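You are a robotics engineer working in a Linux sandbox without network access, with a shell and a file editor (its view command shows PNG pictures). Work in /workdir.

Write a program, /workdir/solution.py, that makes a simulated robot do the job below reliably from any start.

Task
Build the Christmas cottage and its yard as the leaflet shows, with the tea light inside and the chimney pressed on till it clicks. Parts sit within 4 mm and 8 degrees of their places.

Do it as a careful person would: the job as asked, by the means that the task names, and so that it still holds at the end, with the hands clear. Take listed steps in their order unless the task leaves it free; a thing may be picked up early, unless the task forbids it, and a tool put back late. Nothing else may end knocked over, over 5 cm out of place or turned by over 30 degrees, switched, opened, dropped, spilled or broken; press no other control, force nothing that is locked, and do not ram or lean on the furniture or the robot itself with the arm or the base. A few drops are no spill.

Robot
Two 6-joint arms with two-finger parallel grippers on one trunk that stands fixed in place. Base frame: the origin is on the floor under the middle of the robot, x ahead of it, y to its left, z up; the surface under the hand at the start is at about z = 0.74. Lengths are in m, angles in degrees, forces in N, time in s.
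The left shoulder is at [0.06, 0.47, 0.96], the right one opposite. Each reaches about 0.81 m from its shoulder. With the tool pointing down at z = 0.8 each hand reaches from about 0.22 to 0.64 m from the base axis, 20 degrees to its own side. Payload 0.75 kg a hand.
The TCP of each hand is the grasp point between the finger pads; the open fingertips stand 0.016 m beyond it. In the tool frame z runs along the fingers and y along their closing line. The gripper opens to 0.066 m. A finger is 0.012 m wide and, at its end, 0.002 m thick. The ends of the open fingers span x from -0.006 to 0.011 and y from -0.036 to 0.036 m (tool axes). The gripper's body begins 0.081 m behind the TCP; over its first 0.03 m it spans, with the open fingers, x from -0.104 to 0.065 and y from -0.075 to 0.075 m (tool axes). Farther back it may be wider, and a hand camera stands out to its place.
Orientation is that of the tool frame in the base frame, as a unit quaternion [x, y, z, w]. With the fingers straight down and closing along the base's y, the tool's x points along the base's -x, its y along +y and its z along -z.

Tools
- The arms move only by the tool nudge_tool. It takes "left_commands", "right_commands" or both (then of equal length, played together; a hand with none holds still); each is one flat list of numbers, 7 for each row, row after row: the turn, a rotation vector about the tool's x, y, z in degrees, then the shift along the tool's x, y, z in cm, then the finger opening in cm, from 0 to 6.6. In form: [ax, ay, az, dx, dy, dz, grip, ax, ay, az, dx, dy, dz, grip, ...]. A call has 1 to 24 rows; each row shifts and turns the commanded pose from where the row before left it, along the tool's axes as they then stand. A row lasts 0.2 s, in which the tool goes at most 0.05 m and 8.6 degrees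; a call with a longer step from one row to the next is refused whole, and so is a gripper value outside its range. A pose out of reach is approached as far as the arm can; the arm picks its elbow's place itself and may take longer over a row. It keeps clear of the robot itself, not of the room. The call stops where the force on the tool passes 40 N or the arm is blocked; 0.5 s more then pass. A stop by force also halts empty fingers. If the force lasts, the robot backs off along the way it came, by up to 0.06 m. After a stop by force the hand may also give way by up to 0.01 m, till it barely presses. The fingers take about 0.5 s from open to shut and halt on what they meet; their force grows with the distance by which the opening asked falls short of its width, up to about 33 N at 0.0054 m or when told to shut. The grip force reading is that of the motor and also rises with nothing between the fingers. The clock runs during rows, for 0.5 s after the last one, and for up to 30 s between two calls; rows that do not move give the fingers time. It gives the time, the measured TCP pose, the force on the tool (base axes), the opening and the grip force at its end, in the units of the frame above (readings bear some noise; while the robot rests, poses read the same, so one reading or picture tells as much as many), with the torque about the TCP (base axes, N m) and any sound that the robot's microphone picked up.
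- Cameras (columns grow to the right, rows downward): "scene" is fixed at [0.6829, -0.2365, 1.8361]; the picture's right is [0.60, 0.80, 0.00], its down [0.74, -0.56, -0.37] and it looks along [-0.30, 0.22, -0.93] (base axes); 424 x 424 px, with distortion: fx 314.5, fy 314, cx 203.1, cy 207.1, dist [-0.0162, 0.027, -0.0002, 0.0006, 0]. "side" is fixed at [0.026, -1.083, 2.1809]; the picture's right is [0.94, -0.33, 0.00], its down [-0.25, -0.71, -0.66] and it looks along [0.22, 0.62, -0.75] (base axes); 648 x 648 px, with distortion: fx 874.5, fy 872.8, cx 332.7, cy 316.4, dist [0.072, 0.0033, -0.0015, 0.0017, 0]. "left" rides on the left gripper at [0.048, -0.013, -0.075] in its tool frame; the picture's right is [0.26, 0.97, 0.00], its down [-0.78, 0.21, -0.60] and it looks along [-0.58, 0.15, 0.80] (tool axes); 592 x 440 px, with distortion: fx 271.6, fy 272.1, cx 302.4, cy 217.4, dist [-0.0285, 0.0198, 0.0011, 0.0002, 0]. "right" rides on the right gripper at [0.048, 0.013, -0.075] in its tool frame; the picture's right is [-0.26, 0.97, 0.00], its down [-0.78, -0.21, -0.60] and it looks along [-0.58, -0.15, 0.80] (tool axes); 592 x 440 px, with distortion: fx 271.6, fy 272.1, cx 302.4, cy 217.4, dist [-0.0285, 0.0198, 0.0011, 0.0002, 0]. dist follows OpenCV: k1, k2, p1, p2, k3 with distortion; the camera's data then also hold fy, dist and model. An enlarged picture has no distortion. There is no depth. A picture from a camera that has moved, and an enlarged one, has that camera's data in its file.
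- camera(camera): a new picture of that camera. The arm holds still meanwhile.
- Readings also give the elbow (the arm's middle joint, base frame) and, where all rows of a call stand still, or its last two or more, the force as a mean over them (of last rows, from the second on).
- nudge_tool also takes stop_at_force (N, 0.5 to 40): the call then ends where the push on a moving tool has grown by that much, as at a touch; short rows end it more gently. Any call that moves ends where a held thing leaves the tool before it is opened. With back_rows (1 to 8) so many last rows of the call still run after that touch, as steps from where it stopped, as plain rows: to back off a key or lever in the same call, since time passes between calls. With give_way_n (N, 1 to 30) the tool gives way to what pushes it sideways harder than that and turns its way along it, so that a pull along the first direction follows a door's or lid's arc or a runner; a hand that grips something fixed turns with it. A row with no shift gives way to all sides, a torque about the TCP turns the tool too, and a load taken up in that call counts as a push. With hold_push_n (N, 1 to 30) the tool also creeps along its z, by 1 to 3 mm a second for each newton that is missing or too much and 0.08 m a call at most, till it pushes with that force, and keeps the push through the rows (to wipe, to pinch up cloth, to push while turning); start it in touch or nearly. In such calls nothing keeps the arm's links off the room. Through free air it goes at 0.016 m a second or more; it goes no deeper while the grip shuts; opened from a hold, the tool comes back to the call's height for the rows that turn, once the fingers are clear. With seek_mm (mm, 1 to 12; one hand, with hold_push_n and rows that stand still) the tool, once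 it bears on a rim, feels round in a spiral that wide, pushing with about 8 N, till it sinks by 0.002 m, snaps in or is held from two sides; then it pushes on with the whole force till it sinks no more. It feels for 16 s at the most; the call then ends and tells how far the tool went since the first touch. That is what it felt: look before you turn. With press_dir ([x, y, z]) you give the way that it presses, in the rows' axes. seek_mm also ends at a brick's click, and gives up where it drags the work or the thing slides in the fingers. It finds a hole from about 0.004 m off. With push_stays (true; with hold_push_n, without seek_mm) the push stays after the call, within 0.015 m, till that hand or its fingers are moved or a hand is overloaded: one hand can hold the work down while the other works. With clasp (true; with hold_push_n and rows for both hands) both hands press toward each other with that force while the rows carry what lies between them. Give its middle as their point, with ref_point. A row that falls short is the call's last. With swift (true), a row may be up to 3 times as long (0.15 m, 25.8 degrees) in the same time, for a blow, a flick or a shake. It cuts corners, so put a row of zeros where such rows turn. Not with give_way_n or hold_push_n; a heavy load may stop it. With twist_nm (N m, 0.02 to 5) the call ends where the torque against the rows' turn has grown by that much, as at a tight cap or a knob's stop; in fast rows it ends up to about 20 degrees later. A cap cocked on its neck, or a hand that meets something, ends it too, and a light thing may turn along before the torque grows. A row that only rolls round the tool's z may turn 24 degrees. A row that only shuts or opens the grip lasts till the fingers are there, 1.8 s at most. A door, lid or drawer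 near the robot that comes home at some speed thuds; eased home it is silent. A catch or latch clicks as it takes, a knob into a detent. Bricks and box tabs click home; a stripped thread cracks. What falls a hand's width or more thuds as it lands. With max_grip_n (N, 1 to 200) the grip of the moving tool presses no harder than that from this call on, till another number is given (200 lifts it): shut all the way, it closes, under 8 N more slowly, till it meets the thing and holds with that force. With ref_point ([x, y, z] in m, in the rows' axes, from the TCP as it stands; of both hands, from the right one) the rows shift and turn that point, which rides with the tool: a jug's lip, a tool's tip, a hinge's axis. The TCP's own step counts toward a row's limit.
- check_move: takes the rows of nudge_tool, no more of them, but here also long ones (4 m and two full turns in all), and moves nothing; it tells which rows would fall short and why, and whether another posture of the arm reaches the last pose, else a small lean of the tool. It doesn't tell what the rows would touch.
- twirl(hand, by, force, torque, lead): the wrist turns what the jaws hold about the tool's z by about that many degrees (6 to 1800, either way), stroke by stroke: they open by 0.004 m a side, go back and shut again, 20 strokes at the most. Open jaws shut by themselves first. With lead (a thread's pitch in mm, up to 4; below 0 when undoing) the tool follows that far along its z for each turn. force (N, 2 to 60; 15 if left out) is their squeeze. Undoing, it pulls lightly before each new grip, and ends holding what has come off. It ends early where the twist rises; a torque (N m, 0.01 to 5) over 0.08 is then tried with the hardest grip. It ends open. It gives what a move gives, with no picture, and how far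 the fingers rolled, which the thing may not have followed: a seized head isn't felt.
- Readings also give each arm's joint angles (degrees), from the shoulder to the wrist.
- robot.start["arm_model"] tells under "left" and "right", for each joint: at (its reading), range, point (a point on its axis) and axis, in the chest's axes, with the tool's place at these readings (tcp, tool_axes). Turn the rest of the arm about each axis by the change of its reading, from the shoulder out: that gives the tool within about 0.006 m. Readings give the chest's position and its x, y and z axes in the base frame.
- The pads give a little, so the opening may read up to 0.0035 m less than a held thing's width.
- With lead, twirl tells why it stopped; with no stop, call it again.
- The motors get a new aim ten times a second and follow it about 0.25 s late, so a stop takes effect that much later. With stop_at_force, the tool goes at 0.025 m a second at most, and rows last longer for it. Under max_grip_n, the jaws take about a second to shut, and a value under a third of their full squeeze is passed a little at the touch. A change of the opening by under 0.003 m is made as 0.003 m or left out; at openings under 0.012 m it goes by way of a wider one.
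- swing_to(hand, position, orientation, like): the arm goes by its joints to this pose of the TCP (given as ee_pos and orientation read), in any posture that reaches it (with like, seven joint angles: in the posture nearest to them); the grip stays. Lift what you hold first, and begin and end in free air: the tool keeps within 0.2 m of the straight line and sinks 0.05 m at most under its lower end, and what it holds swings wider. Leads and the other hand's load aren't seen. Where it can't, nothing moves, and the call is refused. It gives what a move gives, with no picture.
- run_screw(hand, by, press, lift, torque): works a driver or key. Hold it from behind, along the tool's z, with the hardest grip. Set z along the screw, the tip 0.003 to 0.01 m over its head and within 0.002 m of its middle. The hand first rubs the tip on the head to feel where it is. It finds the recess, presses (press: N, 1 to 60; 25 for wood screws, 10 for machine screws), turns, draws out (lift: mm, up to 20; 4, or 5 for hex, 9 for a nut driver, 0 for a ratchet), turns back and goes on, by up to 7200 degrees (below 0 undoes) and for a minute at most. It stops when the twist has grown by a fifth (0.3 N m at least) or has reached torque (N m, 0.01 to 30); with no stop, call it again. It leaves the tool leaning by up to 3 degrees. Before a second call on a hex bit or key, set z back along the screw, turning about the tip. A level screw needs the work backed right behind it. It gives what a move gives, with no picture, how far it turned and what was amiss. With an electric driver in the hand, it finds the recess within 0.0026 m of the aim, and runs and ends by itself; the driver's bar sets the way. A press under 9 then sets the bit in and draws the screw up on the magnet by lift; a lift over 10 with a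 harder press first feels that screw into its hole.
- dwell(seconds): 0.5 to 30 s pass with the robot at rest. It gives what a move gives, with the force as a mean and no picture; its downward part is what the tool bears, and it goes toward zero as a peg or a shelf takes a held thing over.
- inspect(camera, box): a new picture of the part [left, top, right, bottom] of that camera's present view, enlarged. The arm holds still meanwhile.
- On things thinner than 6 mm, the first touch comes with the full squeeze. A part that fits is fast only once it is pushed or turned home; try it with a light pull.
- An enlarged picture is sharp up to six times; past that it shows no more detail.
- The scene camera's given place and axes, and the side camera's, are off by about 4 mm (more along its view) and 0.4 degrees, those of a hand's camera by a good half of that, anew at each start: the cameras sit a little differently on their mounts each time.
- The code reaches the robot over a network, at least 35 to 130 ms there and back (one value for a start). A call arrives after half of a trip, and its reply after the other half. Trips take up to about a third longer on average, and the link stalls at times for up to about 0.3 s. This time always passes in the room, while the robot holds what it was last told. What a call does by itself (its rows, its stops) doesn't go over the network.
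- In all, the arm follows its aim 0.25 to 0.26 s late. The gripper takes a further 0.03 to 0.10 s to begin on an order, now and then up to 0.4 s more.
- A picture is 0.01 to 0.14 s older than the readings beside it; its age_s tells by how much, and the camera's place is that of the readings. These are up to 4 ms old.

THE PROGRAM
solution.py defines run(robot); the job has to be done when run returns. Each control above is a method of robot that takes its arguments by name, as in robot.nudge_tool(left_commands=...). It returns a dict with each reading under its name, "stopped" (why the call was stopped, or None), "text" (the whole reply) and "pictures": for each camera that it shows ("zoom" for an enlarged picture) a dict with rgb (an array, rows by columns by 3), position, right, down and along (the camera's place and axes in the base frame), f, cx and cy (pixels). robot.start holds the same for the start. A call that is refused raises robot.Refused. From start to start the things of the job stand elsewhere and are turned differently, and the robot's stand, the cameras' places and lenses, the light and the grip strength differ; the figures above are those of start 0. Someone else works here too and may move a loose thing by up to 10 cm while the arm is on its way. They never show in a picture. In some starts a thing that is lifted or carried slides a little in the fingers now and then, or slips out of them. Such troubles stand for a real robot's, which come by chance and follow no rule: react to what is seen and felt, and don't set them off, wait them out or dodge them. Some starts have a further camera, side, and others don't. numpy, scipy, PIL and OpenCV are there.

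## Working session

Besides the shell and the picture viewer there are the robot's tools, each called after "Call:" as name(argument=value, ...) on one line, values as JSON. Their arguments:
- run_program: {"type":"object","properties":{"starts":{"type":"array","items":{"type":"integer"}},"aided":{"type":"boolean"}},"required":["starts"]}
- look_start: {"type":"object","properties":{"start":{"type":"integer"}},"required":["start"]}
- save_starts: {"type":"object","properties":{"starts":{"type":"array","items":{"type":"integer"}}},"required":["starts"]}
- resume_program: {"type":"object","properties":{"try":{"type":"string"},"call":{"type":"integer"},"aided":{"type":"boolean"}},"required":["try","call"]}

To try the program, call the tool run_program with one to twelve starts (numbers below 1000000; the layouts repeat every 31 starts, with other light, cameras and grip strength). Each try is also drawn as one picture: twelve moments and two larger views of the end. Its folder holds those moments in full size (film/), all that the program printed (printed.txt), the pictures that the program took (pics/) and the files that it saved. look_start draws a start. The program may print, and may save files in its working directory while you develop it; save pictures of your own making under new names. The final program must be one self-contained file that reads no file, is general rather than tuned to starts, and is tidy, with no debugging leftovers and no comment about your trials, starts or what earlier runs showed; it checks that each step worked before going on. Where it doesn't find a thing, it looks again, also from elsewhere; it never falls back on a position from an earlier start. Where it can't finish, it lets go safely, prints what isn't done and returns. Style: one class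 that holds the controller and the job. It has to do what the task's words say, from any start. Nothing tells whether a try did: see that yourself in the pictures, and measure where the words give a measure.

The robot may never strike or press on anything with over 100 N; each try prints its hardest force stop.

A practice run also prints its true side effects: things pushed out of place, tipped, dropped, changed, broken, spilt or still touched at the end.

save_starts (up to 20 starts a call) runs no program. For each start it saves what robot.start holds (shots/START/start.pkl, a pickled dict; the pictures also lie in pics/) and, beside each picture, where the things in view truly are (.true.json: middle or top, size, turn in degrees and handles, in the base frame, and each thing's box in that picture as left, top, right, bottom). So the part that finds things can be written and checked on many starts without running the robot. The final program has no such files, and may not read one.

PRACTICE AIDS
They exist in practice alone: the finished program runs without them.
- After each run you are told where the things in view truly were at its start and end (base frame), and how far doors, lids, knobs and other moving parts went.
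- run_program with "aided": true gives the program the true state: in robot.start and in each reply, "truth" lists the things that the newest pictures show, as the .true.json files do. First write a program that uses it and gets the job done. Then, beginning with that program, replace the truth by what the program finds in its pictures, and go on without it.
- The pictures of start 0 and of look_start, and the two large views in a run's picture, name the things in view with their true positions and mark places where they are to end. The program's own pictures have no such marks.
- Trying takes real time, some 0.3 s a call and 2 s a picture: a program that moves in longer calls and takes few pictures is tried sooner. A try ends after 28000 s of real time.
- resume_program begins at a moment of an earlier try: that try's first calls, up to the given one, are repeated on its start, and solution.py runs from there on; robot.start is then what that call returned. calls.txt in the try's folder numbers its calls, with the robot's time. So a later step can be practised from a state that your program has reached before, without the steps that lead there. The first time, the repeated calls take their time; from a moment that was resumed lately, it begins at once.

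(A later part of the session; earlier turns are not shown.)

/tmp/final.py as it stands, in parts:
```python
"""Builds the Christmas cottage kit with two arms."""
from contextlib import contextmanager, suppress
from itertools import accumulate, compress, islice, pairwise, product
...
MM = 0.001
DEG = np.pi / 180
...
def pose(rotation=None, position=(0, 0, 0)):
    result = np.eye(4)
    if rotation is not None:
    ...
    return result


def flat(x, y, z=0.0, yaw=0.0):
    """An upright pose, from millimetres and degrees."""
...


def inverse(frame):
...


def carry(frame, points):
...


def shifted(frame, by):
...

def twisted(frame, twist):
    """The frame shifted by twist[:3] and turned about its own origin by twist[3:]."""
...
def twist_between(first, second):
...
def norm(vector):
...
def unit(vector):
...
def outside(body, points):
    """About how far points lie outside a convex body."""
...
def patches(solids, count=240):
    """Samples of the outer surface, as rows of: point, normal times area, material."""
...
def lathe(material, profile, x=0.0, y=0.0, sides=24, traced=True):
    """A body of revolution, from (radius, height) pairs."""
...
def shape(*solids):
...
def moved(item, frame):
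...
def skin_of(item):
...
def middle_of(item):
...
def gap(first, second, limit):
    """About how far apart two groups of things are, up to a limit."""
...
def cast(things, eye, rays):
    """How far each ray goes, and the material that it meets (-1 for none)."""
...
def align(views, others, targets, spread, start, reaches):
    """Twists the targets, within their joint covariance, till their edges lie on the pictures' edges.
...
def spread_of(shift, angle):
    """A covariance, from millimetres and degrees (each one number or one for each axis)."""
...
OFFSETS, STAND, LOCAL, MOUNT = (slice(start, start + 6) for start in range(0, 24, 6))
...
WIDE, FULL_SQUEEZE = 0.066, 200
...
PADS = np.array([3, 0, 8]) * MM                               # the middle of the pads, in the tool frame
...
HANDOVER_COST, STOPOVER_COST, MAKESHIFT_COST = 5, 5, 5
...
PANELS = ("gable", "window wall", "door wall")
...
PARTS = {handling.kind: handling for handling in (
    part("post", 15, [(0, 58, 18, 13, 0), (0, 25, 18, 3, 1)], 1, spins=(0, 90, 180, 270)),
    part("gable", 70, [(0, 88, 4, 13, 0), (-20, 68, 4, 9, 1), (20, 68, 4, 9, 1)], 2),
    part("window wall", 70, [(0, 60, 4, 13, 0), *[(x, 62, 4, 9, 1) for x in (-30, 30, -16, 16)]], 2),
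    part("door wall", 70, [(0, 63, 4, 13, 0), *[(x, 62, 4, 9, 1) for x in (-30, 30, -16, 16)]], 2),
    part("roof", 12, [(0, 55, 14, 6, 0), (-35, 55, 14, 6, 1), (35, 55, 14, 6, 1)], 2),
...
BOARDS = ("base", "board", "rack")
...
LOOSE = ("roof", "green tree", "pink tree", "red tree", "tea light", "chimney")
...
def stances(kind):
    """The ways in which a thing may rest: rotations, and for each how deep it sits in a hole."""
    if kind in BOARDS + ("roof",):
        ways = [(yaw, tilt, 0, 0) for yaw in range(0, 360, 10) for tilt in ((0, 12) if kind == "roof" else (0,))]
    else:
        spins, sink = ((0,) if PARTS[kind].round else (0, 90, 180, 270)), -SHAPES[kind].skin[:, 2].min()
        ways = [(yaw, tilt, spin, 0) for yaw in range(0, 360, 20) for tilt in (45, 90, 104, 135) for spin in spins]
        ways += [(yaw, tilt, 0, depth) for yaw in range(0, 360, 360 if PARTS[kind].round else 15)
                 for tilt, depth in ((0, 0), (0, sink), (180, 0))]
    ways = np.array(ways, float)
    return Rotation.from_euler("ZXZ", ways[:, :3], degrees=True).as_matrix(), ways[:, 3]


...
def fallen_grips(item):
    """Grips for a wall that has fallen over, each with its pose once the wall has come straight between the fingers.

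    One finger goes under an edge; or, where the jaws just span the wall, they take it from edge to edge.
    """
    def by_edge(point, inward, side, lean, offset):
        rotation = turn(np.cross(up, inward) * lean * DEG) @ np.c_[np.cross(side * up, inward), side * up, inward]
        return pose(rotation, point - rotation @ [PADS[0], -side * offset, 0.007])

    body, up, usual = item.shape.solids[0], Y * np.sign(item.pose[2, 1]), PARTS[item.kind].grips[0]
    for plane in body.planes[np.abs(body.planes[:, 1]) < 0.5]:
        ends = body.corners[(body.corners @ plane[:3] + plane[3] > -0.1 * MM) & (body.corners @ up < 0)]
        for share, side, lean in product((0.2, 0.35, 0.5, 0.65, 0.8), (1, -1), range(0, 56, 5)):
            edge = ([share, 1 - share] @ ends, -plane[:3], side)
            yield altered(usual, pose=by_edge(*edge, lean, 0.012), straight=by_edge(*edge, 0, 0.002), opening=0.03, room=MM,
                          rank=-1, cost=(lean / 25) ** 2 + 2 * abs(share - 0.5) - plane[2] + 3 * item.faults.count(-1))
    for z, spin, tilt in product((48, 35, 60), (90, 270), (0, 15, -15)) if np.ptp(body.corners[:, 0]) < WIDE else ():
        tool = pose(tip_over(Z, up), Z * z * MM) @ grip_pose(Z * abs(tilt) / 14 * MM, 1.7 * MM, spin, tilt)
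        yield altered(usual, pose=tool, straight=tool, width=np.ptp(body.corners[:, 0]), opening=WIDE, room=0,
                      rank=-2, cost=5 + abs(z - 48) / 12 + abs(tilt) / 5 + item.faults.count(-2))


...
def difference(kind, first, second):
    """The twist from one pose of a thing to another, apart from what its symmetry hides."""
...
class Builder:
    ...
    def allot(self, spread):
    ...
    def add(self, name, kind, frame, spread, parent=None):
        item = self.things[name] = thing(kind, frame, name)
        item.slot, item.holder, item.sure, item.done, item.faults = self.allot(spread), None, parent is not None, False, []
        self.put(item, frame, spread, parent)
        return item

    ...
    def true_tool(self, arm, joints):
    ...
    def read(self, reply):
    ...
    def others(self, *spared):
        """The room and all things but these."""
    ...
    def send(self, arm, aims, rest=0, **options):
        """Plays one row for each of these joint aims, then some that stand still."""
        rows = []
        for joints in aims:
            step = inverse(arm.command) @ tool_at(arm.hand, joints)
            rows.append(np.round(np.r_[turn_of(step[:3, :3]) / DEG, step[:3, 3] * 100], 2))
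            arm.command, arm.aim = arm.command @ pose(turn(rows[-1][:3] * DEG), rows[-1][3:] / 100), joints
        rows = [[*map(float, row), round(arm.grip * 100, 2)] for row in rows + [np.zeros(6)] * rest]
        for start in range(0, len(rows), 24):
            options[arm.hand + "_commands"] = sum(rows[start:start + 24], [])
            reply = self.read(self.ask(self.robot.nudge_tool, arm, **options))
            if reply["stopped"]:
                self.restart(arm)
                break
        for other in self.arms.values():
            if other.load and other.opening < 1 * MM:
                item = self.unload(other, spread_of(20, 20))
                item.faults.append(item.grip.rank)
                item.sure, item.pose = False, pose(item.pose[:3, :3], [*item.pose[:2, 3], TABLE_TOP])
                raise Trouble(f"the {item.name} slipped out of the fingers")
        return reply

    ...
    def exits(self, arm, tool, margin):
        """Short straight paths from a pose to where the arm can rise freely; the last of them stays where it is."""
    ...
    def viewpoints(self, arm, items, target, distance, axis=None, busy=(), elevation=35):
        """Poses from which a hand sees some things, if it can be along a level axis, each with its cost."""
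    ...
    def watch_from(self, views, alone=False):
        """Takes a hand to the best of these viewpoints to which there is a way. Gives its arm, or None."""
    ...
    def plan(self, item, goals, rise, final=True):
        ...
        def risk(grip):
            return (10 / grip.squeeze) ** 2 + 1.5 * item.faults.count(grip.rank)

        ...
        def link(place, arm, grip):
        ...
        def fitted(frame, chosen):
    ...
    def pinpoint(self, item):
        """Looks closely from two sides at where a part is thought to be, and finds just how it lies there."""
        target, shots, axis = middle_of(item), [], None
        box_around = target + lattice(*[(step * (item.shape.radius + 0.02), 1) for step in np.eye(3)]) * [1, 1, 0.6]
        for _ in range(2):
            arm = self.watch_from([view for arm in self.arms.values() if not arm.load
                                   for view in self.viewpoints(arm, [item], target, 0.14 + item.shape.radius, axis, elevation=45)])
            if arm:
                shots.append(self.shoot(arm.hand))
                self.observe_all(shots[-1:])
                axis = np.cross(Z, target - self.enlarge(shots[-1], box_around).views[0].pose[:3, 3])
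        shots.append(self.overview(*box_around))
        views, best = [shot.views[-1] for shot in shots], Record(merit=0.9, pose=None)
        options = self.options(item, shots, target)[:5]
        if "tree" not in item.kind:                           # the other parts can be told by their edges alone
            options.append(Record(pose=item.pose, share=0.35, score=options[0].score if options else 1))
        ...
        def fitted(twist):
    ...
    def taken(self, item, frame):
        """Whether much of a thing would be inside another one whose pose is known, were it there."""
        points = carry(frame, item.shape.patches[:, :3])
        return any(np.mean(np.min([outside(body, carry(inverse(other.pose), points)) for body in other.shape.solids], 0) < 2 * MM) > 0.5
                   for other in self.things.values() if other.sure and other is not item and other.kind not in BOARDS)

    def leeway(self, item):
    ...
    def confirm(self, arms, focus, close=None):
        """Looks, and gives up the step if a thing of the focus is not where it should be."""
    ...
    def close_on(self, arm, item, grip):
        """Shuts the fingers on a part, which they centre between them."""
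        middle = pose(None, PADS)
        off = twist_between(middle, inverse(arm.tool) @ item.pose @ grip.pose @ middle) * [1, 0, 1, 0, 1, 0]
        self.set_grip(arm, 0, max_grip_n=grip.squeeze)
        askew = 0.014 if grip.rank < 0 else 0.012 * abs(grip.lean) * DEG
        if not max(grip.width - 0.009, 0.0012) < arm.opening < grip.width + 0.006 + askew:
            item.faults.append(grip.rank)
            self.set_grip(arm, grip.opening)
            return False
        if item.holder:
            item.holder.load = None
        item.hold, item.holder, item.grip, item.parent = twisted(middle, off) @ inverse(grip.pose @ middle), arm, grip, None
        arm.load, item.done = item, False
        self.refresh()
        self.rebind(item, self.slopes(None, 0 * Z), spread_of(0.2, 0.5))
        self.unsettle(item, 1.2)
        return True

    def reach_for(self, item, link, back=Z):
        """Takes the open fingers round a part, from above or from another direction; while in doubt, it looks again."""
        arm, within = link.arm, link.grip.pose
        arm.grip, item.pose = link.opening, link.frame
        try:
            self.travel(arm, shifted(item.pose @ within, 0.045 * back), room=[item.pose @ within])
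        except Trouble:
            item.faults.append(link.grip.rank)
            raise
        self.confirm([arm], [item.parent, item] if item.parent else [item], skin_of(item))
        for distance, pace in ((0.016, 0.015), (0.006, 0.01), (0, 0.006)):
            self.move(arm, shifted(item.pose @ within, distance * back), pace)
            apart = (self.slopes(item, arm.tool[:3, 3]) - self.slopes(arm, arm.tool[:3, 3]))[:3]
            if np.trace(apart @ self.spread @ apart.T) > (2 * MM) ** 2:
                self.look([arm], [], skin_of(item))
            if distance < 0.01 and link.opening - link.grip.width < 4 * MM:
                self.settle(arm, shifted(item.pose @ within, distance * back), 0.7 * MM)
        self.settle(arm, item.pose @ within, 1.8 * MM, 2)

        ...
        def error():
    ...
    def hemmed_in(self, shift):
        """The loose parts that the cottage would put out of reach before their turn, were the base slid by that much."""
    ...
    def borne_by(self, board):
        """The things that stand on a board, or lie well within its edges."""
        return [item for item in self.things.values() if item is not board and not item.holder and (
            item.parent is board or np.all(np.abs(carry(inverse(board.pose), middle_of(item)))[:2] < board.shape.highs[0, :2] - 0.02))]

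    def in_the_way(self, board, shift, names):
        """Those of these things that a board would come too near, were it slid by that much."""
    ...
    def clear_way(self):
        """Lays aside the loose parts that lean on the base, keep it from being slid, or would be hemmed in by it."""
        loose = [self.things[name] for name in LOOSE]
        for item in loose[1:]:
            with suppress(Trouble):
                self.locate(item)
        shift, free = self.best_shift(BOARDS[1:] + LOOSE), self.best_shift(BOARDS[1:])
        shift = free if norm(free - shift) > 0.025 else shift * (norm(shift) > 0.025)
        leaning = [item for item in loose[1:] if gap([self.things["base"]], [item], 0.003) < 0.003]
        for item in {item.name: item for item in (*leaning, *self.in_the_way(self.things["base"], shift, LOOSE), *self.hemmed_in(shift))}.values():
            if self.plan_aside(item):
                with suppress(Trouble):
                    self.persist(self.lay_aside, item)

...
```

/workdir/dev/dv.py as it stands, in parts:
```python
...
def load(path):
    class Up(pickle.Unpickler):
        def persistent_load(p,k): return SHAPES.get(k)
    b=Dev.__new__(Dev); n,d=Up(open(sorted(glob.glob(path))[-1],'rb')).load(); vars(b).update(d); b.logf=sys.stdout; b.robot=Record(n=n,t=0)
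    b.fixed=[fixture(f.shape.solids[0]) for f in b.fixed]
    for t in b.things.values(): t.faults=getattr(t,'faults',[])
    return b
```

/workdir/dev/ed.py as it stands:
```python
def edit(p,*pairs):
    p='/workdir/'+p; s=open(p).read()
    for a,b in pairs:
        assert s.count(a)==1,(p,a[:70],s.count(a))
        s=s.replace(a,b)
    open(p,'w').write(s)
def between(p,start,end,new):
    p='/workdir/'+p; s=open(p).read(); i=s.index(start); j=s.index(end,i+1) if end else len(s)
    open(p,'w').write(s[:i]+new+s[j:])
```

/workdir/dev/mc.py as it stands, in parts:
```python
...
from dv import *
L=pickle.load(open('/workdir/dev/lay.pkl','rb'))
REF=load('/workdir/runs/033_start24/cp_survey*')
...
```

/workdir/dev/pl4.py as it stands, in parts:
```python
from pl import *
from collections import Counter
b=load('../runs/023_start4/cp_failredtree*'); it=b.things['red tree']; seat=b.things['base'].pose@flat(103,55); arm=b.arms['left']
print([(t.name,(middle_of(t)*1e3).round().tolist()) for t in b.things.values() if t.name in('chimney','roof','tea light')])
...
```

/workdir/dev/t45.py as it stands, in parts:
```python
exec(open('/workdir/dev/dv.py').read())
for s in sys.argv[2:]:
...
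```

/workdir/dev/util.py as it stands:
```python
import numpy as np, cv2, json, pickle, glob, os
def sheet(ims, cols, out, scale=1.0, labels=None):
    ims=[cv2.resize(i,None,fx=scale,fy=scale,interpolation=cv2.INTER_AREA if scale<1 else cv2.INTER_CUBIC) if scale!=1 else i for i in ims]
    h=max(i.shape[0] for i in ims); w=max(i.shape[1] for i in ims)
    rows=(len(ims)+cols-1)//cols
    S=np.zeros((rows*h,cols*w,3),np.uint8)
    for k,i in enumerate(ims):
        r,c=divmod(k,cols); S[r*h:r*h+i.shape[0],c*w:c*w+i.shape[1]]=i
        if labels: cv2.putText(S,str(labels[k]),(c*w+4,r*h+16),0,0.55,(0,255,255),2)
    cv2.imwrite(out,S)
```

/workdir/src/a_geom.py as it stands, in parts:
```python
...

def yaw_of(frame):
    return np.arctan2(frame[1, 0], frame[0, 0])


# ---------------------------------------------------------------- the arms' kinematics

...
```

```bash
cd /workdir && grep -l "cp_pin" dev/*.py; cat dev/devkit.py
```

```text
dev/shp.py
dev/t23.py
dev/t27.py
import pickle,time,os,traceback
np.set_printoptions(precision=2,suppress=True,linewidth=200)
U=np.array([1e3]*3+[1/DEG]*3)
def draw(view,things,targets=None,scale=1,spacing=3):
    im=cv2.resize(np.clip(view.rgb[...,::-1],0,255).astype(np.uint8),None,fx=scale,fy=scale,interpolation=cv2.INTER_CUBIC)
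    e=outline(view,things,targets or things,spacing)
    if not len(e.points): return im
    off,sure=find_edges(view,e,2.5)
    for p,o,s in zip(project(view,e.points),off,sure):
        c=(0,255,0) if s>0.1 and abs(o)<1.6 else (255,0,255)
        q=np.round((p+0.5)*scale-0.5).astype(int); im[max(q[1],0):q[1]+1+(scale>1),max(q[0],0):q[0]+1+(scale>1)]=c
    return im
CAP=1450
class Counted:
    def __init__(s,robot): s.r=robot; s.start=robot.start; s.Refused=robot.Refused; s.n=0; s.truth={}; s.t=0; s.last=robot.start
    def __getattr__(s,name):
        f=getattr(s.r,name)
        def call(**k):
            s.n+=1
            if s.n>CAP: raise RuntimeError('call cap')
            r=f(**k); s.t=r.get('time_s',s.t); s.last=r; return r
        return call
class Dev(Builder):
    def __init__(s,robot):
        s.logf=open('log.txt','w'); s.notes=[]; s.moves=[]; s.k=0; s.t0=time.time(); s.keep=True
        if {'left','right'}<=set(robot.start.get('pictures') or ()): super().__init__(Counted(robot))
        else: s.robot=Counted(robot)
    def log(s,*a):
        print('[%d %.0fs]'%(s.robot.n,s.robot.t),*[('%.2f'%x if isinstance(x,float) else x) for x in a],file=s.logf,flush=True)
    def note(s,t): s.notes=getattr(s,'notes',[])+[t]
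    def send(s,arm,aims,rest=0,**o):
        before=(arm.aim.copy(),arm.joints.copy()); r=super().send(arm,aims,rest,**o)
        s.moves.append((arm.hand,before,aims,arm.aim.copy(),arm.joints.copy(),o,r['stopped'],s.robot.n))
        return r
    def seek(s,shots,item):
        before=item.pose; s.notes=[]; got=super().seek(shots,item)
        if s.notes:
            s.log('  seek#%d'%s.k,item.name,*s.notes,*(['->',difference(item.kind,before,item.pose)*U] if got else [])); s.notes=[]
            V=[s.aimed(h).views[-1] for h in shots]; cv2.imwrite('see/%03d.jpg'%s.k,np.hstack([draw(v,s.others(),[item])[:min(u.size[1] for u in V)] for v in V]),[1,90]); s.k+=1
        return got
    def build(s,name,*a):
        if getattr(s,'current','')!=name: s.current=name; s.log('=====',name,'%.0fs real'%(time.time()-s.t0))
        ok=super().build(name,*a)
        if ok: s.save(name)
        return ok
    def survey(s):
        super().survey(); s.save('survey')
    def draw_base(s,*a):
        ok=super().draw_base(*a); s.save('drag'); return ok
    def review(s):
        s.current='review'; s.log('=====','review'); return super().review()
    def finish(s):
        s.save('finish'); s.log('GAVE UP' if s.left_of(STEPS) else 'ALL DONE',[x[0] for x in s.left_of(STEPS)]); super().finish()
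    def recover(s):
        s.save('trouble'); super().recover()
    def doubt(s):
        s.log('  doubt'); super().doubt()
    def read(s,r):
        extra=[l for l in r['text'].split('\n') if not l.startswith(('time_s','left_','right_','chest','head pan','left joints','right joints','stops so far'))]
        if s.robot.n and extra: s.log('  reply',extra,*([r['left_ft_force'],r['right_ft_force']] if r['stopped'] else []))
        return super().read(r)
    def hand_over(s,item,meeting):
        super().hand_over(item,meeting); s.log('passed',item.name)
    def fit(s,shot,targets,others=None):
        r=super().fit(shot,targets,others); s.lastfit=(r,targets); s.fits=getattr(s,'fits',[])[-5:]+[(r,targets)]; return r
    def correct(s,slopes,expected,change,left):
        s.lastfit=next(f for f in s.fits if f[0].slopes is slopes); super().correct(slopes,expected,change,left)
    def observe(s,shot,targets,others=None):
        got=super().observe(shot,targets,others); r,T=s.lastfit; d=r.change.reshape(-1,6)*U
        s.log('  see#%d'%s.k,shot.camera[0],'sur %.1f'%np.sqrt(r.change@np.linalg.solve(r.expected,r.change)),' '.join('%s%s:%d/%d(%.1f)'%('' if got.get(t.name,0)>=.55 else '~',t.name[:4]+t.name[-1]*t.name[-1].isdigit(),f,n,norm(x[:3])) for t,f,n,x in zip(T,r.found,r.seen,d) if n>=12 and (t.holder or t.name in BOARDS or t.name==getattr(s,'current','') or f<.55*n)),
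              ' '.join('!%s:%.2f'%(t.name,got[t.name]) for t in targets if not any(t is u for u in T) and t.name in got))
        if s.keep:
            s.aimed(shot); os.makedirs('see',exist_ok=True)
            cv2.imwrite('see/%03d.jpg'%s.k,np.hstack([draw(v,others+targets if others else s.others(),targets)[:min(u.size[1] for u in shot.views)] for v in shot.views]),[1,90])
            if len(shot.views)>1 and shot.arm:
                v=shot.views[-1]; s.dump('see/%03d.pkl'%s.k,Record(view=Record(**{**vars(v),'rgb':cv2.imencode('.jpg',v.rgb.astype(np.uint8),[1,96])[1]}),things={n:moved(t,t.pose) for n,t in s.things.items()},fixed=s.fixed,held=[t.name for t in s.things.values() if t.holder]))
        s.k+=1
        return got
    def plan(s,item,*a,**k):
        t=time.process_time(); p=super().plan(item,*a,**k); tl=lambda g:'%d/r%d'%(np.degrees(np.arctan2(-g.pose[2,0],-g.pose[2,2])),g.rank)
        if p and not hasattr(p,'end'): s.log('PLAN',item.name,'%.1fs'%(time.process_time()-t),'makeshift',p.start.arm.hand,tl(p.start.grip),'lean',p.start.grip.lean,float(p.start.cost)); return p
        s.log('PLAN',item.name,'%.1fs'%(time.process_time()-t),*(('start',p.start.arm.hand,tl(p.start.grip),float(p.start.cost),'end',p.end.arm.hand,tl(p.end.grip),float(p.end.cost),'meet %s %.1f'%(tl(p.meeting.grip),p.meeting.cost) if p.meeting else 'STOP %s'%(p.end.frame[:3,3]*1e3).round() if p.stopover else '','= %.1f'%p.cost) if p else ('none',)))
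        return p
    def pinpoint(s,item):
        before=item.pose; shots=super().pinpoint(item); s.aimed(shots[-1]); os.makedirs('see',exist_ok=True)
        cv2.imwrite('see/pin%03d.jpg'%s.k,np.hstack([draw(h.views[-1],s.others(),[item])[:424] for h in shots]),[1,90])
        s.log('PIN#%d'%s.k,item.name,item.sure,middle_of(item)*1e3,'tilt %.0f'%np.degrees(np.arccos(item.pose[2,2].clip(-1,1))),*getattr(s,'notes',[])); s.notes=[]
        s.k+=1
        if not item.sure: s.pin=(item.name,before,shots); s.save('pin'); del s.pin
        return shots
    def dump(s,path,obj):
        class P(pickle.Pickler):
            def persistent_id(p,o): return 'marks' if isinstance(o,np.ndarray) and o.ndim==2 and o.shape[1]==14 else next((k for k,v in SHAPES.items() if v is o),None) if isinstance(o,Record) and hasattr(o,'solids') else None
        with open(path,'wb') as f: P(f).dump(obj)
    def save(s,name):
        for a in s.arms.values(): a.view=None
        s.dump('cp_%s_%d.pkl'%(name.replace(' ',''),s.robot.n),(s.robot.n,{k:v for k,v in vars(s).items() if k not in('robot','logf','fits','lastfit')+('moves',)*(name!='end')}))
    def restore(s,path):
        class Up(pickle.Unpickler):
            def persistent_load(p,k): return SHAPES.get(k)
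        n,d=Up(open(path,'rb')).load(); d.pop('t0'); vars(s).update(d); s.robot.n=n
def truths(reply):
    t=reply.get('truth') or []
    return t['things'] if isinstance(t,dict) else t
def run(robot):
    b=Dev(robot)
    try: body(b)
    except Exception: traceback.print_exc(file=b.logf); print('EXC')
    b.save('end')
```

```bash
cd /workdir && cat > dev/t106.py <<'EOF'
from dv import *
import dv,os
files=sorted(glob.glob('/workdir/runs/04[23]_*/cp_pin_*.pkl'),key=lambda f:(f.split('/')[3],int(f.split('_')[-1][:-4])))
part_=int(sys.argv[1]); old=stances
def new(kind):
    if kind in BOARDS+("roof",) or PARTS[kind].round: return old(kind)
    a,b=old(kind); ways=np.array([(yaw,tilt,spin) for yaw in range(0,360,20) for tilt in (20,68,160) for spin in (0,90,180,270)],float)
    return np.vstack([a,Rotation.from_euler("ZXZ",ways,degrees=True).as_matrix()]),np.r_[b,np.zeros(len(ways))]
seen={}
for k,f in enumerate(files):
    d=f.split('/')[3]
    if int(d.split('start')[1])%2!=part_: continue
    b=load(f); name,before,shots=b.pin; item=b.things[name]; item.pose=before
    key=(d,name); seen[key]=seen.get(key,0)+1
    if seen[key]>3 or PARTS[item.kind].round: continue
    target=middle_of(item); views=[s.views[-1] for s in shots]; out=[]
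    for st in (old,new):
        dv.stances=st; t=time.time()
        options=b.options(item,shots,target)[:5]; best=(0,None,0)
        for o in options:
            up=o.pose[2,2]>0.9999
            spread = spread_of((4, 4, 1), (0.7, 0.7, 5)) if up else spread_of((4, 4, 2), 8)
            fit = align(views, b.others(item), [moved(item, o.pose)], spread, np.zeros(6), (16, 10, 6, 4))
            share = fit.found[0] / (fit.seen[0] + 10); merit = share + o.share * o.score / options[0].score
            if merit>best[0] and share>0.4 and not b.taken(item,twisted(o.pose,fit.change)): best=(merit,twisted(o.pose,fit.change),share)
        out.append('%.2f/%.2f t%s %.1fs'%(best[0],best[2],'-' if best[1] is None else '%.0f'%np.degrees(np.arccos(best[1][2,2])),time.time()-t))
    print(d,f.split('_')[-1][:-4],name,(target*1e3).round(),*out,flush=True)
EOF
cd dev; export OMP_NUM_THREADS=1; (timeout 500 python t106.py 0 > /tmp/o0 2>&1 & timeout 500 python t106.py 1 > /tmp/o1 2>&1; wait); cat /tmp/o0 /tmp/o1 | cut -c1-130 | head -60
```

```text
042_start0 907 gable 2 [453. 234. 794.] 0.00/0.00 t- 1.2s 0.00/0.00 t- 1.4s
042_start0 962 window wall [404. 171. 775.] 0.00/0.00 t- 0.8s 0.00/0.00 t- 0.8s
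042_start0 1745 fence 2 [ 355. -328.  752.] 0.70/0.48 t0 2.6s 1.04/0.81 t0 3.1s
042_start0 1762 fence 2 [334.  49. 764.] 0.00/0.00 t- 2.8s 0.00/0.00 t- 3.2s
042_start0 1777 fence 2 [306. 298. 754.] 0.00/0.00 t- 2.1s 0.00/0.00 t- 2.7s
042_start2 514 gable 2 [518. 336. 794.] 0.00/0.00 t- 0.3s 0.00/0.00 t- 0.3s
042_start6 854 gable 2 [537. 288. 794.] 0.00/0.00 t- 0.4s 0.00/0.00 t- 0.5s
043_start0 409 gable 1 [439. 341. 794.] 0.00/0.00 t- 1.6s 0.00/0.00 t- 1.7s
043_start0 427 gable 1 [487. 353. 791.] 0.00/0.00 t- 1.7s 0.00/0.00 t- 2.2s
043_start0 445 gable 1 [484. 377. 763.] 0.00/0.00 t- 0.8s 0.00/0.00 t- 1.1s
043_start2 395 gable 1 [440. 254. 794.] 0.00/0.00 t- 1.6s 0.00/0.00 t- 1.9s
043_start2 415 gable 1 [442. 254. 804.] 0.00/0.00 t- 2.2s 1.11/0.95 t11 2.7s
043_start2 432 gable 1 [ 380. -232.  811.] 0.00/0.00 t- 1.5s 0.00/0.00 t- 1.7s
043_start2 694 gable 2 [523. 335. 794.] 0.00/0.00 t- 0.4s 0.00/0.00 t- 0.5s
043_start22 275 post 4 [397. 248. 767.] 0.00/0.00 t- 1.3s 0.00/0.00 t- 1.6s
043_start22 294 post 4 [513. 279. 776.] 0.00/0.00 t- 2.4s 0.00/0.00 t- 2.8s
043_start22 310 post 4 [ 496. -352.  772.] 0.00/0.00 t- 1.9s 0.00/0.00 t- 2.3s
043_start4 311 post 4 [356. 335. 767.] 0.00/0.00 t- 1.2s 0.00/0.00 t- 1.5s
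043_start4 329 post 4 [485. 290. 769.] 0.00/0.00 t- 2.3s 0.00/0.00 t- 2.6s
043_start4 345 post 4 [ 410. -378.  768.] 0.00/0.00 t- 2.0s 0.00/0.00 t- 2.5s
043_start6 143 post 2 [367. 242. 767.] 0.00/0.00 t- 2.3s 0.97/0.41 t177 2.7s
043_start6 159 post 2 [387. 252. 768.] 0.00/0.00 t- 2.2s 0.00/0.00 t- 2.5s
043_start6 174 post 2 [ 596. -278.  773.] 0.00/0.00 t- 1.8s 0.00/0.00 t- 2.3s
042_start11 349 gable 1 [496. 392. 794.] 0.00/0.00 t- 1.6s 0.00/0.00 t- 2.0s
042_start11 367 gable 1 [506. 384. 801.] 0.00/0.00 t- 1.6s 0.00/0.00 t- 2.2s
042_start11 393 gable 1 [506. 425. 784.] 0.00/0.00 t- 1.3s 0.00/0.00 t- 1.6s
042_start11 731 gable 2 [523. 340. 794.] 0.00/0.00 t- 1.7s 1.13/0.66 t90 2.0s
042_start13 1528 fence 2 [ 361. -172.  752.] 0.00/0.00 t- 1.9s 0.00/0.00 t- 2.2s
042_start9 947 door wall [351. 374. 775.] 0.00/0.00 t- 1.7s 0.00/0.00 t- 1.9s
043_start1 405 gable 1 [398. 301. 794.] 0.00/0.00 t- 1.8s 0.00/0.00 t- 2.1s
043_start13 231 post 3 [370. 260. 767.] 0.00/0.00 t- 2.0s 1.46/0.51 t53 2.5s
043_start13 248 post 3 [482. 281. 767.] 0.00/0.00 t- 2.2s 0.00/0.00 t- 2.6s
043_start13 265 post 3 [ 617. -261.  770.] 0.00/0.00 t- 1.4s 0.00/0.00 t- 1.7s
043_start9 218 post 2 [343. 303. 767.] 0.90/0.49 t91 2.5s 0.90/0.56 t89 2.9s
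043_start9 592 gable 2 [493. 312. 794.] 0.00/0.00 t- 0.3s 0.00/0.00 t- 0.3s
```

```bash
cd /workdir && tar czf bak/ctx18a.tgz src dev/*.py && cat > /tmp/e.py <<'EOF'
import sys; sys.path.insert(0,'/workdir/dev')
from ed import *
edit('src/a_geom.py',("from contextlib import","from collections import Counter\nfrom contextlib import"))
edit('src/d_control.py',
("""        ways = [(yaw, tilt, spin, 0) for yaw in range(0, 360, 20) for tilt in (45, 90, 104, 135) for spin in spins]
""","""        tilts = [45, 90, 104, 135] + [15] * (kind in PANELS)
        ways = [(yaw, tilt, spin, 0) for yaw in range(0, 360, 20) for tilt in tilts for spin in spins]
"""),
("3 * item.faults.count(-1))","3 * item.faults[-1])"),
("item.faults.count(-2))","item.faults[-2])"),
("""        item.slot, item.holder, item.sure, item.done, item.faults = self.allot(spread), None, parent is not None, False, []
""","""        item.slot, item.holder, item.sure, item.done = self.allot(spread), None, parent is not None, False
        item.faults = Counter()                               # how often each of its holds has failed
"""),
("item.faults.append(item.grip.rank)","item.faults[item.grip.rank] += 1"))
edit('src/e_plan.py',("item.faults.count(grip.rank)","item.faults[grip.rank]"))
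edit('src/g_handle.py',("item.faults.append(grip.rank)","item.faults[grip.rank] += 1"),
("""        except Trouble:
            item.faults.append(link.grip.rank)
            raise
        self.confirm([arm], [item.parent, item] if item.parent else [item], skin_of(item))
""","""            self.confirm([arm], [item.parent, item] if item.parent else [item], skin_of(item))
        except Trouble:
            item.faults[link.grip.rank] += 1 if item.sure else 0.4
            raise
"""))
edit('dev/dv.py',("t.faults=getattr(t,'faults',[])","t.faults=Counter(getattr(t,'faults',[]))"))
EOF
python /tmp/e.py && grep -n "faults" src/*.py dev/mc.py | cut -c1-150; python dev/build.py /tmp/final.py; awk 'length>130{print FILENAME":"FNR": "$0}' src/*.py | grep -v "self.log"
```

```text
src/d_control.py:151:                          rank=-1, cost=(lean / 25) ** 2 + 2 * abs(share - 0.5) - plane[2] + 3 * item.faults[-1])
src/d_control.py:155:                      rank=-2, cost=5 + abs(z - 48) / 12 + abs(tilt) / 5 + item.faults[-2])
src/d_control.py:218:        item.faults = Counter()                               # how often each of its holds has failed
src/d_control.py:461:                item.faults[item.grip.rank] += 1
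src/e_plan.py:252:            return (10 / grip.squeeze) ** 2 + 1.5 * item.faults[grip.rank]
src/g_handle.py:18:            item.faults[grip.rank] += 1
src/g_handle.py:38:            item.faults[link.grip.rank] += 1 if item.sure else 0.4
src/b_shapes.py:185:     "roof": shape(*[solid("slate", [(x, side * y, z) for x in (-70, 70) for y, z in ((58.4, 0), (60.6, 3.5), (0, 50.7), (0, 45.5))])
src/b_shapes.py:187:                   box("walnut", (-70, 70), (-7, 7), (45.5, 60.5)), lathe("pine", [(3.5, 60.5), (3.5, 71.5), (2.5, 72.5)], sides=16)),
src/b_shapes.py:199:                    *[slab("pine", [(x - 3.4, 2), (x + 3.4, 2), (x + 3.4, 28.6), (x, 34.3), (x - 3.4, 28.6)], 5.7) for x in (-14, 0, 14)],
src/c_vision.py:75:     depth, material = cast(things + view.hands, eye, unit(np.vstack([rays - step, rays + step, rays - 3 * step, rays + 3 * step, rays])))
src/c_vision.py:217:     White may look grey in the shade. Pine has about the boards' colour; on them it shows by being lighter and warmer than what is round it.
src/c_vision.py:231:     own_light, own_tinge = (np.take_along_axis(values, np.maximum(material, 0)[..., None], -1)[..., 0] for values in (light, tinge))
src/d_control.py:62:     ways += [(pose(turn(X * side * DEG), Z * z * MM) @ grip_pose(Z * abs(tilt) / 14 * MM, depth * MM, spin, tilt), width, 5, len(holds))
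src/d_control.py:201:             self.arms[hand] = Record(hand=hand, slot=self.allot(ARM_SPREAD), error=np.zeros(24), joints=None, grip=WIDE, load=None)
src/d_control.py:311:             stray = np.clip(1.5 - joints[2] / (30 * DEG), 0, 0.5) * (twist_between(self.true_tool(arm, joints), bare) + arm.error[LOCAL])
src/e_plan.py:72:         for ends in () if path else product(islice(self.exits(arm, arm.tool, margin), 2), islice(self.exits(arm, goal, margin), 1)):
src/e_plan.py:167:                         near = min(gap(pieces[:2], obstacles, 0.007), 2 * gap(pieces[:2], [moved(item, frame)], 0.004)) if far > 0.008 else 0
src/e_plan.py:179:         grips = [altered(grip, pose=swivelled(grip.pose, lean * X + tilt * Y), lean=lean, cost=MAKESHIFT_COST + grip.cost + (lean / 12) ** 2)
src/e_plan.py:204:             spots = [carry(self.things["base"].pose, -0.06 * Y), [0.3, -0.05], [0.3, 0.05], [0.42, 0], [0.36, -0.25], [0.36, 0.25]]
src/f_find.py:62:             if borne and option.share > 0.1 and all(norm(difference(item.kind, option.pose, other.pose) * scale) > 0.015 for other in distinct):
src/f_find.py:75:         rough = sorted((fitted(frame, shots[:1]) for frame in frames + [frames[0] @ flat(0, 0, 0, yaw) for yaw in range(15, 360, 15)]),
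src/f_find.py:87:         for points in [corners] if corners else [[(x, y * side, 0.76) for x in (0.26, 0.76) for y in (-0.1, 0.6)] for side in (1, -1)]:
src/f_find.py:143:                                    for view in self.viewpoints(arm, [item], target, 0.14 + item.shape.radius, axis, elevation=45)])
src/f_find.py:220:             return Record(pose=twisted(first.pose, fit.change), found=fit.found[0], share=(fit.found[0] + 15) / (fit.seen[0] + 20))
src/f_find.py:251:         return any(np.mean(np.min([outside(body, carry(inverse(other.pose), points)) for body in other.shape.solids], 0) < 2 * MM) > 0.5
src/f_find.py:263:         return pose(None, carry(tool, PADS)), axes @ np.sqrt(spread_of((1, 0.2, 1), (max(abs(item.grip.lean) / 16, 0.5), 1.5, 0.5)))
src/g_handle.py:212:         grips = [Record(pose=grip_pose(Z * (top + 0.006), 0, 0, tilt), width=0, opening=0.006) for tilt in (0, 15, -15, 30, -30, 45, -45)]
src/h_job.py:21:                         goals.append(shifted(frame, np.r_[(place[:3, 3] - middle_of(lying))[:2], level - skin_of(lying)[:, 2].min()]))
src/h_job.py:177:             item.parent is board or np.all(np.abs(carry(inverse(board.pose), middle_of(item)))[:2] < board.shape.highs[0, :2] - 0.02))]
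src/h_job.py:203:         for item in {item.name: item for item in (*leaning, *self.in_the_way(self.things["base"], shift, LOOSE), *self.hemmed_in(shift))}.values():
```

```bash
cd /workdir && cp /tmp/final.py /tmp/final_before.py && cat > /tmp/e.py <<'EOF'
import sys; sys.path.insert(0,'/workdir/dev')
from ed import *
edit('src/b_shapes.py',
("""[(x, side * y, z) for x in (-70, 70) for y, z in ((58.4""","""[(x, side * y, z) for x in (-70, 70)
                                    for y, z in ((58.4"""),
("""(45.5, 60.5)), lathe("pine", [(3.5, 60.5)""","""(45.5, 60.5)),
                  lathe("pine", [(3.5, 60.5)"""),
("""(x - 3.4, 28.6)], 5.7) for x in""","""(x - 3.4, 28.6)], 5.7)
                     for x in"""))
edit('src/c_vision.py',
("""    depth, material = cast(things + view.hands, eye, unit(np.vstack([rays - step, rays + step, rays - 3 * step, rays + 3 * step, rays])))
""","""    depth, material = cast(things + view.hands, eye, unit(np.vstack([rays + count * step for count in (-1, 1, -3, 3, 0)])))
"""),
("""    White may look grey in the shade. Pine has about the boards' colour; on them it shows by being lighter and warmer than what is round it.
""","""    White may look grey in the shade. Pine has about the boards' colour; on them it shows by being lighter and
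    warmer than what is round it.
"""),
("""    own_light, own_tinge = (np.take_along_axis(values, np.maximum(material, 0)[..., None], -1)[..., 0] for values""",
"""    own_light, own_tinge = (np.take_along_axis(values, np.maximum(material, 0)[..., None], -1)[..., 0]
                            for values"""))
edit('src/d_control.py',
("""depth * MM, spin, tilt), width, 5, len(holds))
""","""depth * MM, spin, tilt),
              width, 5, len(holds))
"""),
("""error=np.zeros(24), joints=None, grip=WIDE""","""error=np.zeros(24),
                                     joints=None, grip=WIDE"""),
("""            stray = np.clip(1.5 - joints[2] / (30 * DEG), 0, 0.5) * (twist_between(self.true_tool(arm, joints), bare) + arm.error[LOCAL])
""","""            stretch = np.clip(1.5 - joints[2] / (30 * DEG), 0, 0.5)
            stray = stretch * (twist_between(self.true_tool(arm, joints), bare) + arm.error[LOCAL])
"""))
edit('src/e_plan.py',
("""product(islice(self.exits(arm, arm.tool, margin), 2), islice(""","""product(islice(self.exits(arm, arm.tool, margin), 2),
                                            islice("""),
("""                        near = min(gap(pieces[:2], obstacles, 0.007), 2 * gap(pieces[:2], [moved(item, frame)], 0.004)) if far > 0.008 else 0
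""","""                        near = far > 0.008 and min(gap(pieces[:2], obstacles, 0.007),
                                                   2 * gap(pieces[:2], [moved(item, frame)], 0.004))
"""),
("""lean=lean, cost=MAKESHIFT_COST + grip.cost""","""lean=lean,
                         cost=MAKESHIFT_COST + grip.cost"""),
("""-0.06 * Y), [0.3, -0.05], [0.3, 0.05]""","""-0.06 * Y),
                     [0.3, -0.05], [0.3, 0.05]"""))
edit('src/f_find.py',
("""            if borne and option.share > 0.1 and all(norm(difference(item.kind, option.pose, other.pose) * scale) > 0.015 for other in distinct):
""","""            if borne and option.share > 0.1 and all(norm(difference(item.kind, option.pose, other.pose) * scale) > 0.015
                                                    for other in distinct):
"""),
("""        rough = sorted((fitted(frame, shots[:1]) for frame in frames + [frames[0] @ flat(0, 0, 0, yaw) for yaw in range(15, 360, 15)]),
                       key=lambda fit: -fit.share)
""","""        frames += [frames[0] @ flat(0, 0, 0, yaw) for yaw in range(15, 360, 15)]
        rough = sorted((fitted(frame, shots[:1]) for frame in frames), key=lambda fit: -fit.share)
"""),
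("""        for points in [corners] if corners else [[(x, y * side, 0.76) for x in (0.26, 0.76) for y in (-0.1, 0.6)] for side in (1, -1)]:
""","""        halves = [[(x, y * side, 0.76) for x in (0.26, 0.76) for y in (-0.1, 0.6)] for side in (1, -1)]
        for points in [corners] if corners else halves:
"""),
("""            arm = self.watch_from([view for arm in self.arms.values() if not arm.load
                                   for view in self.viewpoints(arm, [item], target, 0.14 + item.shape.radius, axis, elevation=45)])
""","""            arm = self.watch_from([view for arm in self.arms.values() if not arm.load for view in
                                   self.viewpoints(arm, [item], target, 0.14 + item.shape.radius, axis, elevation=45)])
"""),
("""found=fit.found[0], share=(fit.found[0] + 15)""","""found=fit.found[0],
                          share=(fit.found[0] + 15)"""),
("""        points = carry(frame, item.shape.patches[:, :3])
        return any(np.mean(np.min([outside(body, carry(inverse(other.pose), points)) for body in other.shape.solids], 0) < 2 * MM) > 0.5
                   for other in self.things.values() if other.sure and other is not item and other.kind not in BOARDS)
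""","""        def inside(other):
            points = carry(inverse(other.pose) @ frame, item.shape.patches[:, :3])
            return np.min([outside(body, points) for body in other.shape.solids], 0) < 2 * MM

        return any(inside(other).mean() > 0.5 for other in self.things.values()
                   if other.sure and other is not item and other.kind not in BOARDS)
"""),
("""        return pose(None, carry(tool, PADS)), axes @ np.sqrt(spread_of((1, 0.2, 1), (max(abs(item.grip.lean) / 16, 0.5), 1.5, 0.5)))
""","""        spread = spread_of((1, 0.2, 1), (max(abs(item.grip.lean) / 16, 0.5), 1.5, 0.5))
        return pose(None, carry(tool, PADS)), axes @ np.sqrt(spread)
"""))
edit('src/g_handle.py',("""width=0, opening=0.006) for tilt in""","""width=0, opening=0.006)
                 for tilt in"""))
edit('src/h_job.py',
("""                        goals.append(shifted(frame, np.r_[(place[:3, 3] - middle_of(lying))[:2], level - skin_of(lying)[:, 2].min()]))
""","""                        goals.append(shifted(frame, np.r_[(place[:3, 3] - middle_of(lying))[:2],
                                                          level - skin_of(lying)[:, 2].min()]))
"""),
("""        return [item for item in self.things.values() if item is not board and not item.holder and (
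            item.parent is board or np.all(np.abs(carry(inverse(board.pose), middle_of(item)))[:2] < board.shape.highs[0, :2] - 0.02))]
""","""        inner = board.shape.highs[0, :2] - 0.02
        return [item for item in self.things.values() if item is not board and not item.holder
                and (item.parent is board or np.all(np.abs(carry(inverse(board.pose), middle_of(item)))[:2] < inner))]
"""),
("""        loose = [self.things[name] for name in LOOSE]
""","""        base, loose = self.things["base"], [self.things[name] for name in LOOSE]
"""),
("""        leaning = [item for item in loose[1:] if gap([self.things["base"]], [item], 0.003) < 0.003]
        for item in {item.name: item for item in (*leaning, *self.in_the_way(self.things["base"], shift, LOOSE), *self.hemmed_in(shift))}.values():
""","""        leaning = [item for item in loose[1:] if gap([base], [item], 0.003) < 0.003]
        awkward = {item.name: item for item in (*leaning, *self.in_the_way(base, shift, LOOSE), *self.hemmed_in(shift))}
        for item in awkward.values():
"""))
EOF
python /tmp/e.py && python dev/build.py /tmp/final.py && awk 'length>130' /tmp/final.py | wc -l && python - <<'EOF'
import ast,difflib
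a,b=(ast.unparse(ast.parse(open(f).read())).split('\n') for f in('/tmp/final_before.py','/tmp/final.py'))
for l in difflib.unified_diff(a,b,n=0,lineterm=''):
    if l[0] in '+': print(l[:150])
# unused names
t=ast.parse(open('/tmp/final.py').read())
import collections,builtins
loads=collections.Counter(n.id for n in ast.walk(t) if isinstance(n,ast.Name) and isinstance(n.ctx,ast.Load))
attrs=collections.Counter(n.attr for n in ast.walk(t) if isinstance(n,ast.Attribute))
for n in ast.walk(t):
    if isinstance(n,ast.FunctionDef) and not loads[n.name] and not attrs[n.name]: print('unused def',n.name)
    if isinstance(n,ast.alias) and not loads[n.asname or n.name]: print('unused import',n.name)
for n in t.body:
    if isinstance(n,ast.Assign):
        for m in ast.walk(n):
            if isinstance(m,ast.Name) and isinstance(m.ctx,ast.Store) and not loads[m.id]: print('unused const',m.id)
for f in ast.walk(t):
    if isinstance(f,ast.FunctionDef):
        L={n.id for n in ast.walk(f) if isinstance(n,ast.Name) and isinstance(n.ctx,ast.Load)}
        for n in ast.walk(f):
            if isinstance(n,ast.Name) and isinstance(n.ctx,ast.Store) and n.id not in L and n.id!='_': print('unused local',f.name,n.id)
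        for a_ in f.args.args:
            if a_.arg not in L and a_.arg!='self': print('unused arg',f.name,a_.arg)
EOF
```

```text
0
+++ 
+    depth, material = cast(things + view.hands, eye, unit(np.vstack([rays + count * step for count in (-1, 1, -3, 3, 0)])))
+    White may look grey in the shade. Pine has about the boards' colour; on them it shows by being lighter and
+    warmer than what is round it.
+            stretch = np.clip(1.5 - joints[2] / (30 * DEG), 0, 0.5)
+            stray = stretch * (twist_between(self.true_tool(arm, joints), bare) + arm.error[LOCAL])
+                        near = far > 0.008 and min(gap(pieces[:2], obstacles, 0.007), 2 * gap(pieces[:2], [moved(item, frame)], 0.004))
+        frames += [frames[0] @ flat(0, 0, 0, yaw) for yaw in range(15, 360, 15)]
+        rough = sorted((fitted(frame, shots[:1]) for frame in frames), key=lambda fit: -fit.share)
+        halves = [[(x, y * side, 0.76) for x in (0.26, 0.76) for y in (-0.1, 0.6)] for side in (1, -1)]
+        for points in [corners] if corners else halves:
+
+        def inside(other):
+            points = carry(inverse(other.pose) @ frame, item.shape.patches[:, :3])
+            return np.min([outside(body, points) for body in other.shape.solids], 0) < 2 * MM
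+        return any((inside(other).mean() > 0.5 for other in self.things.values() if other.sure and other is not item and (other.kind not in BOARDS)))
+        spread = spread_of((1, 0.2, 1), (max(abs(item.grip.lean) / 16, 0.5), 1.5, 0.5))
+        return (pose(None, carry(tool, PADS)), axes @ np.sqrt(spread))
+        inner = board.shape.highs[0, :2] - 0.02
+        return [item for item in self.things.values() if item is not board and (not item.holder) and (item.parent is board or np.all(np.abs(carry(inv
+        base, loose = (self.things['base'], [self.things[name] for name in LOOSE])
+        leaning = [item for item in loose[1:] if gap([base], [item], 0.003) < 0.003]
+        awkward = {item.name: item for item in (*leaning, *self.in_the_way(base, shift, LOOSE), *self.hemmed_in(shift))}
+        for item in awkward.values():
unused def yaw_of
unused def run
unused def __init__
```

```bash
cd /workdir && python - <<'EOF'
import sys; sys.path.insert(0,'/workdir/dev')
from ed import *
edit('src/a_geom.py',("""def yaw_of(frame):
    return np.arctan2(frame[1, 0], frame[0, 0])


""",""))
edit('dev/devkit.py',("CAP=1450\n","CAP=1450\ndef yaw_of(f): return np.arctan2(f[1,0],f[0,0])\n"))
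EOF
python dev/build.py && tail -22 solution.py && grep -n "self.log\|self.note(\|\* U\b\|open(" solution.py | head; cd dev; export OMP_NUM_THREADS=1; (timeout 500 python mc.py "[29]" > /tmp/m0 2>&1 & timeout 500 python mc.py "[191]" > /tmp/m1 2>&1; wait); cat /tmp/m0 /tmp/m1 | cut -c1-250 | tail
```

```text
        with suppress(Trouble):
            self.persist(self.empty_hands)
        for arm in self.arms.values():
            if arm.load:
                with suppress(Trouble):
                    self.release(arm)
        for arm in [*self.arms.values()] * 2:
            self.withdraw(arm)

    def work(self):
        try:
            self.assemble()
        except Trouble as trouble:
            print(f"Stopped: {trouble}.")
        finally:
            self.finish()
            missing = [name for name, _, _ in self.left_of(STEPS)]
            print(f"Not in place: {', '.join(missing)}." if missing else "The cottage and its yard are built.")


def run(robot):
    Builder(robot).work()
29 ok 86s n=618 T:left*2; F:gable 2; h:chim; h:gree; h:pink; h:red *2
191 ok 88s n=634 F:gable 2; h:gabl*2; h:wind*3; h:pink; h:red ; h:lamp; h:fenc
```

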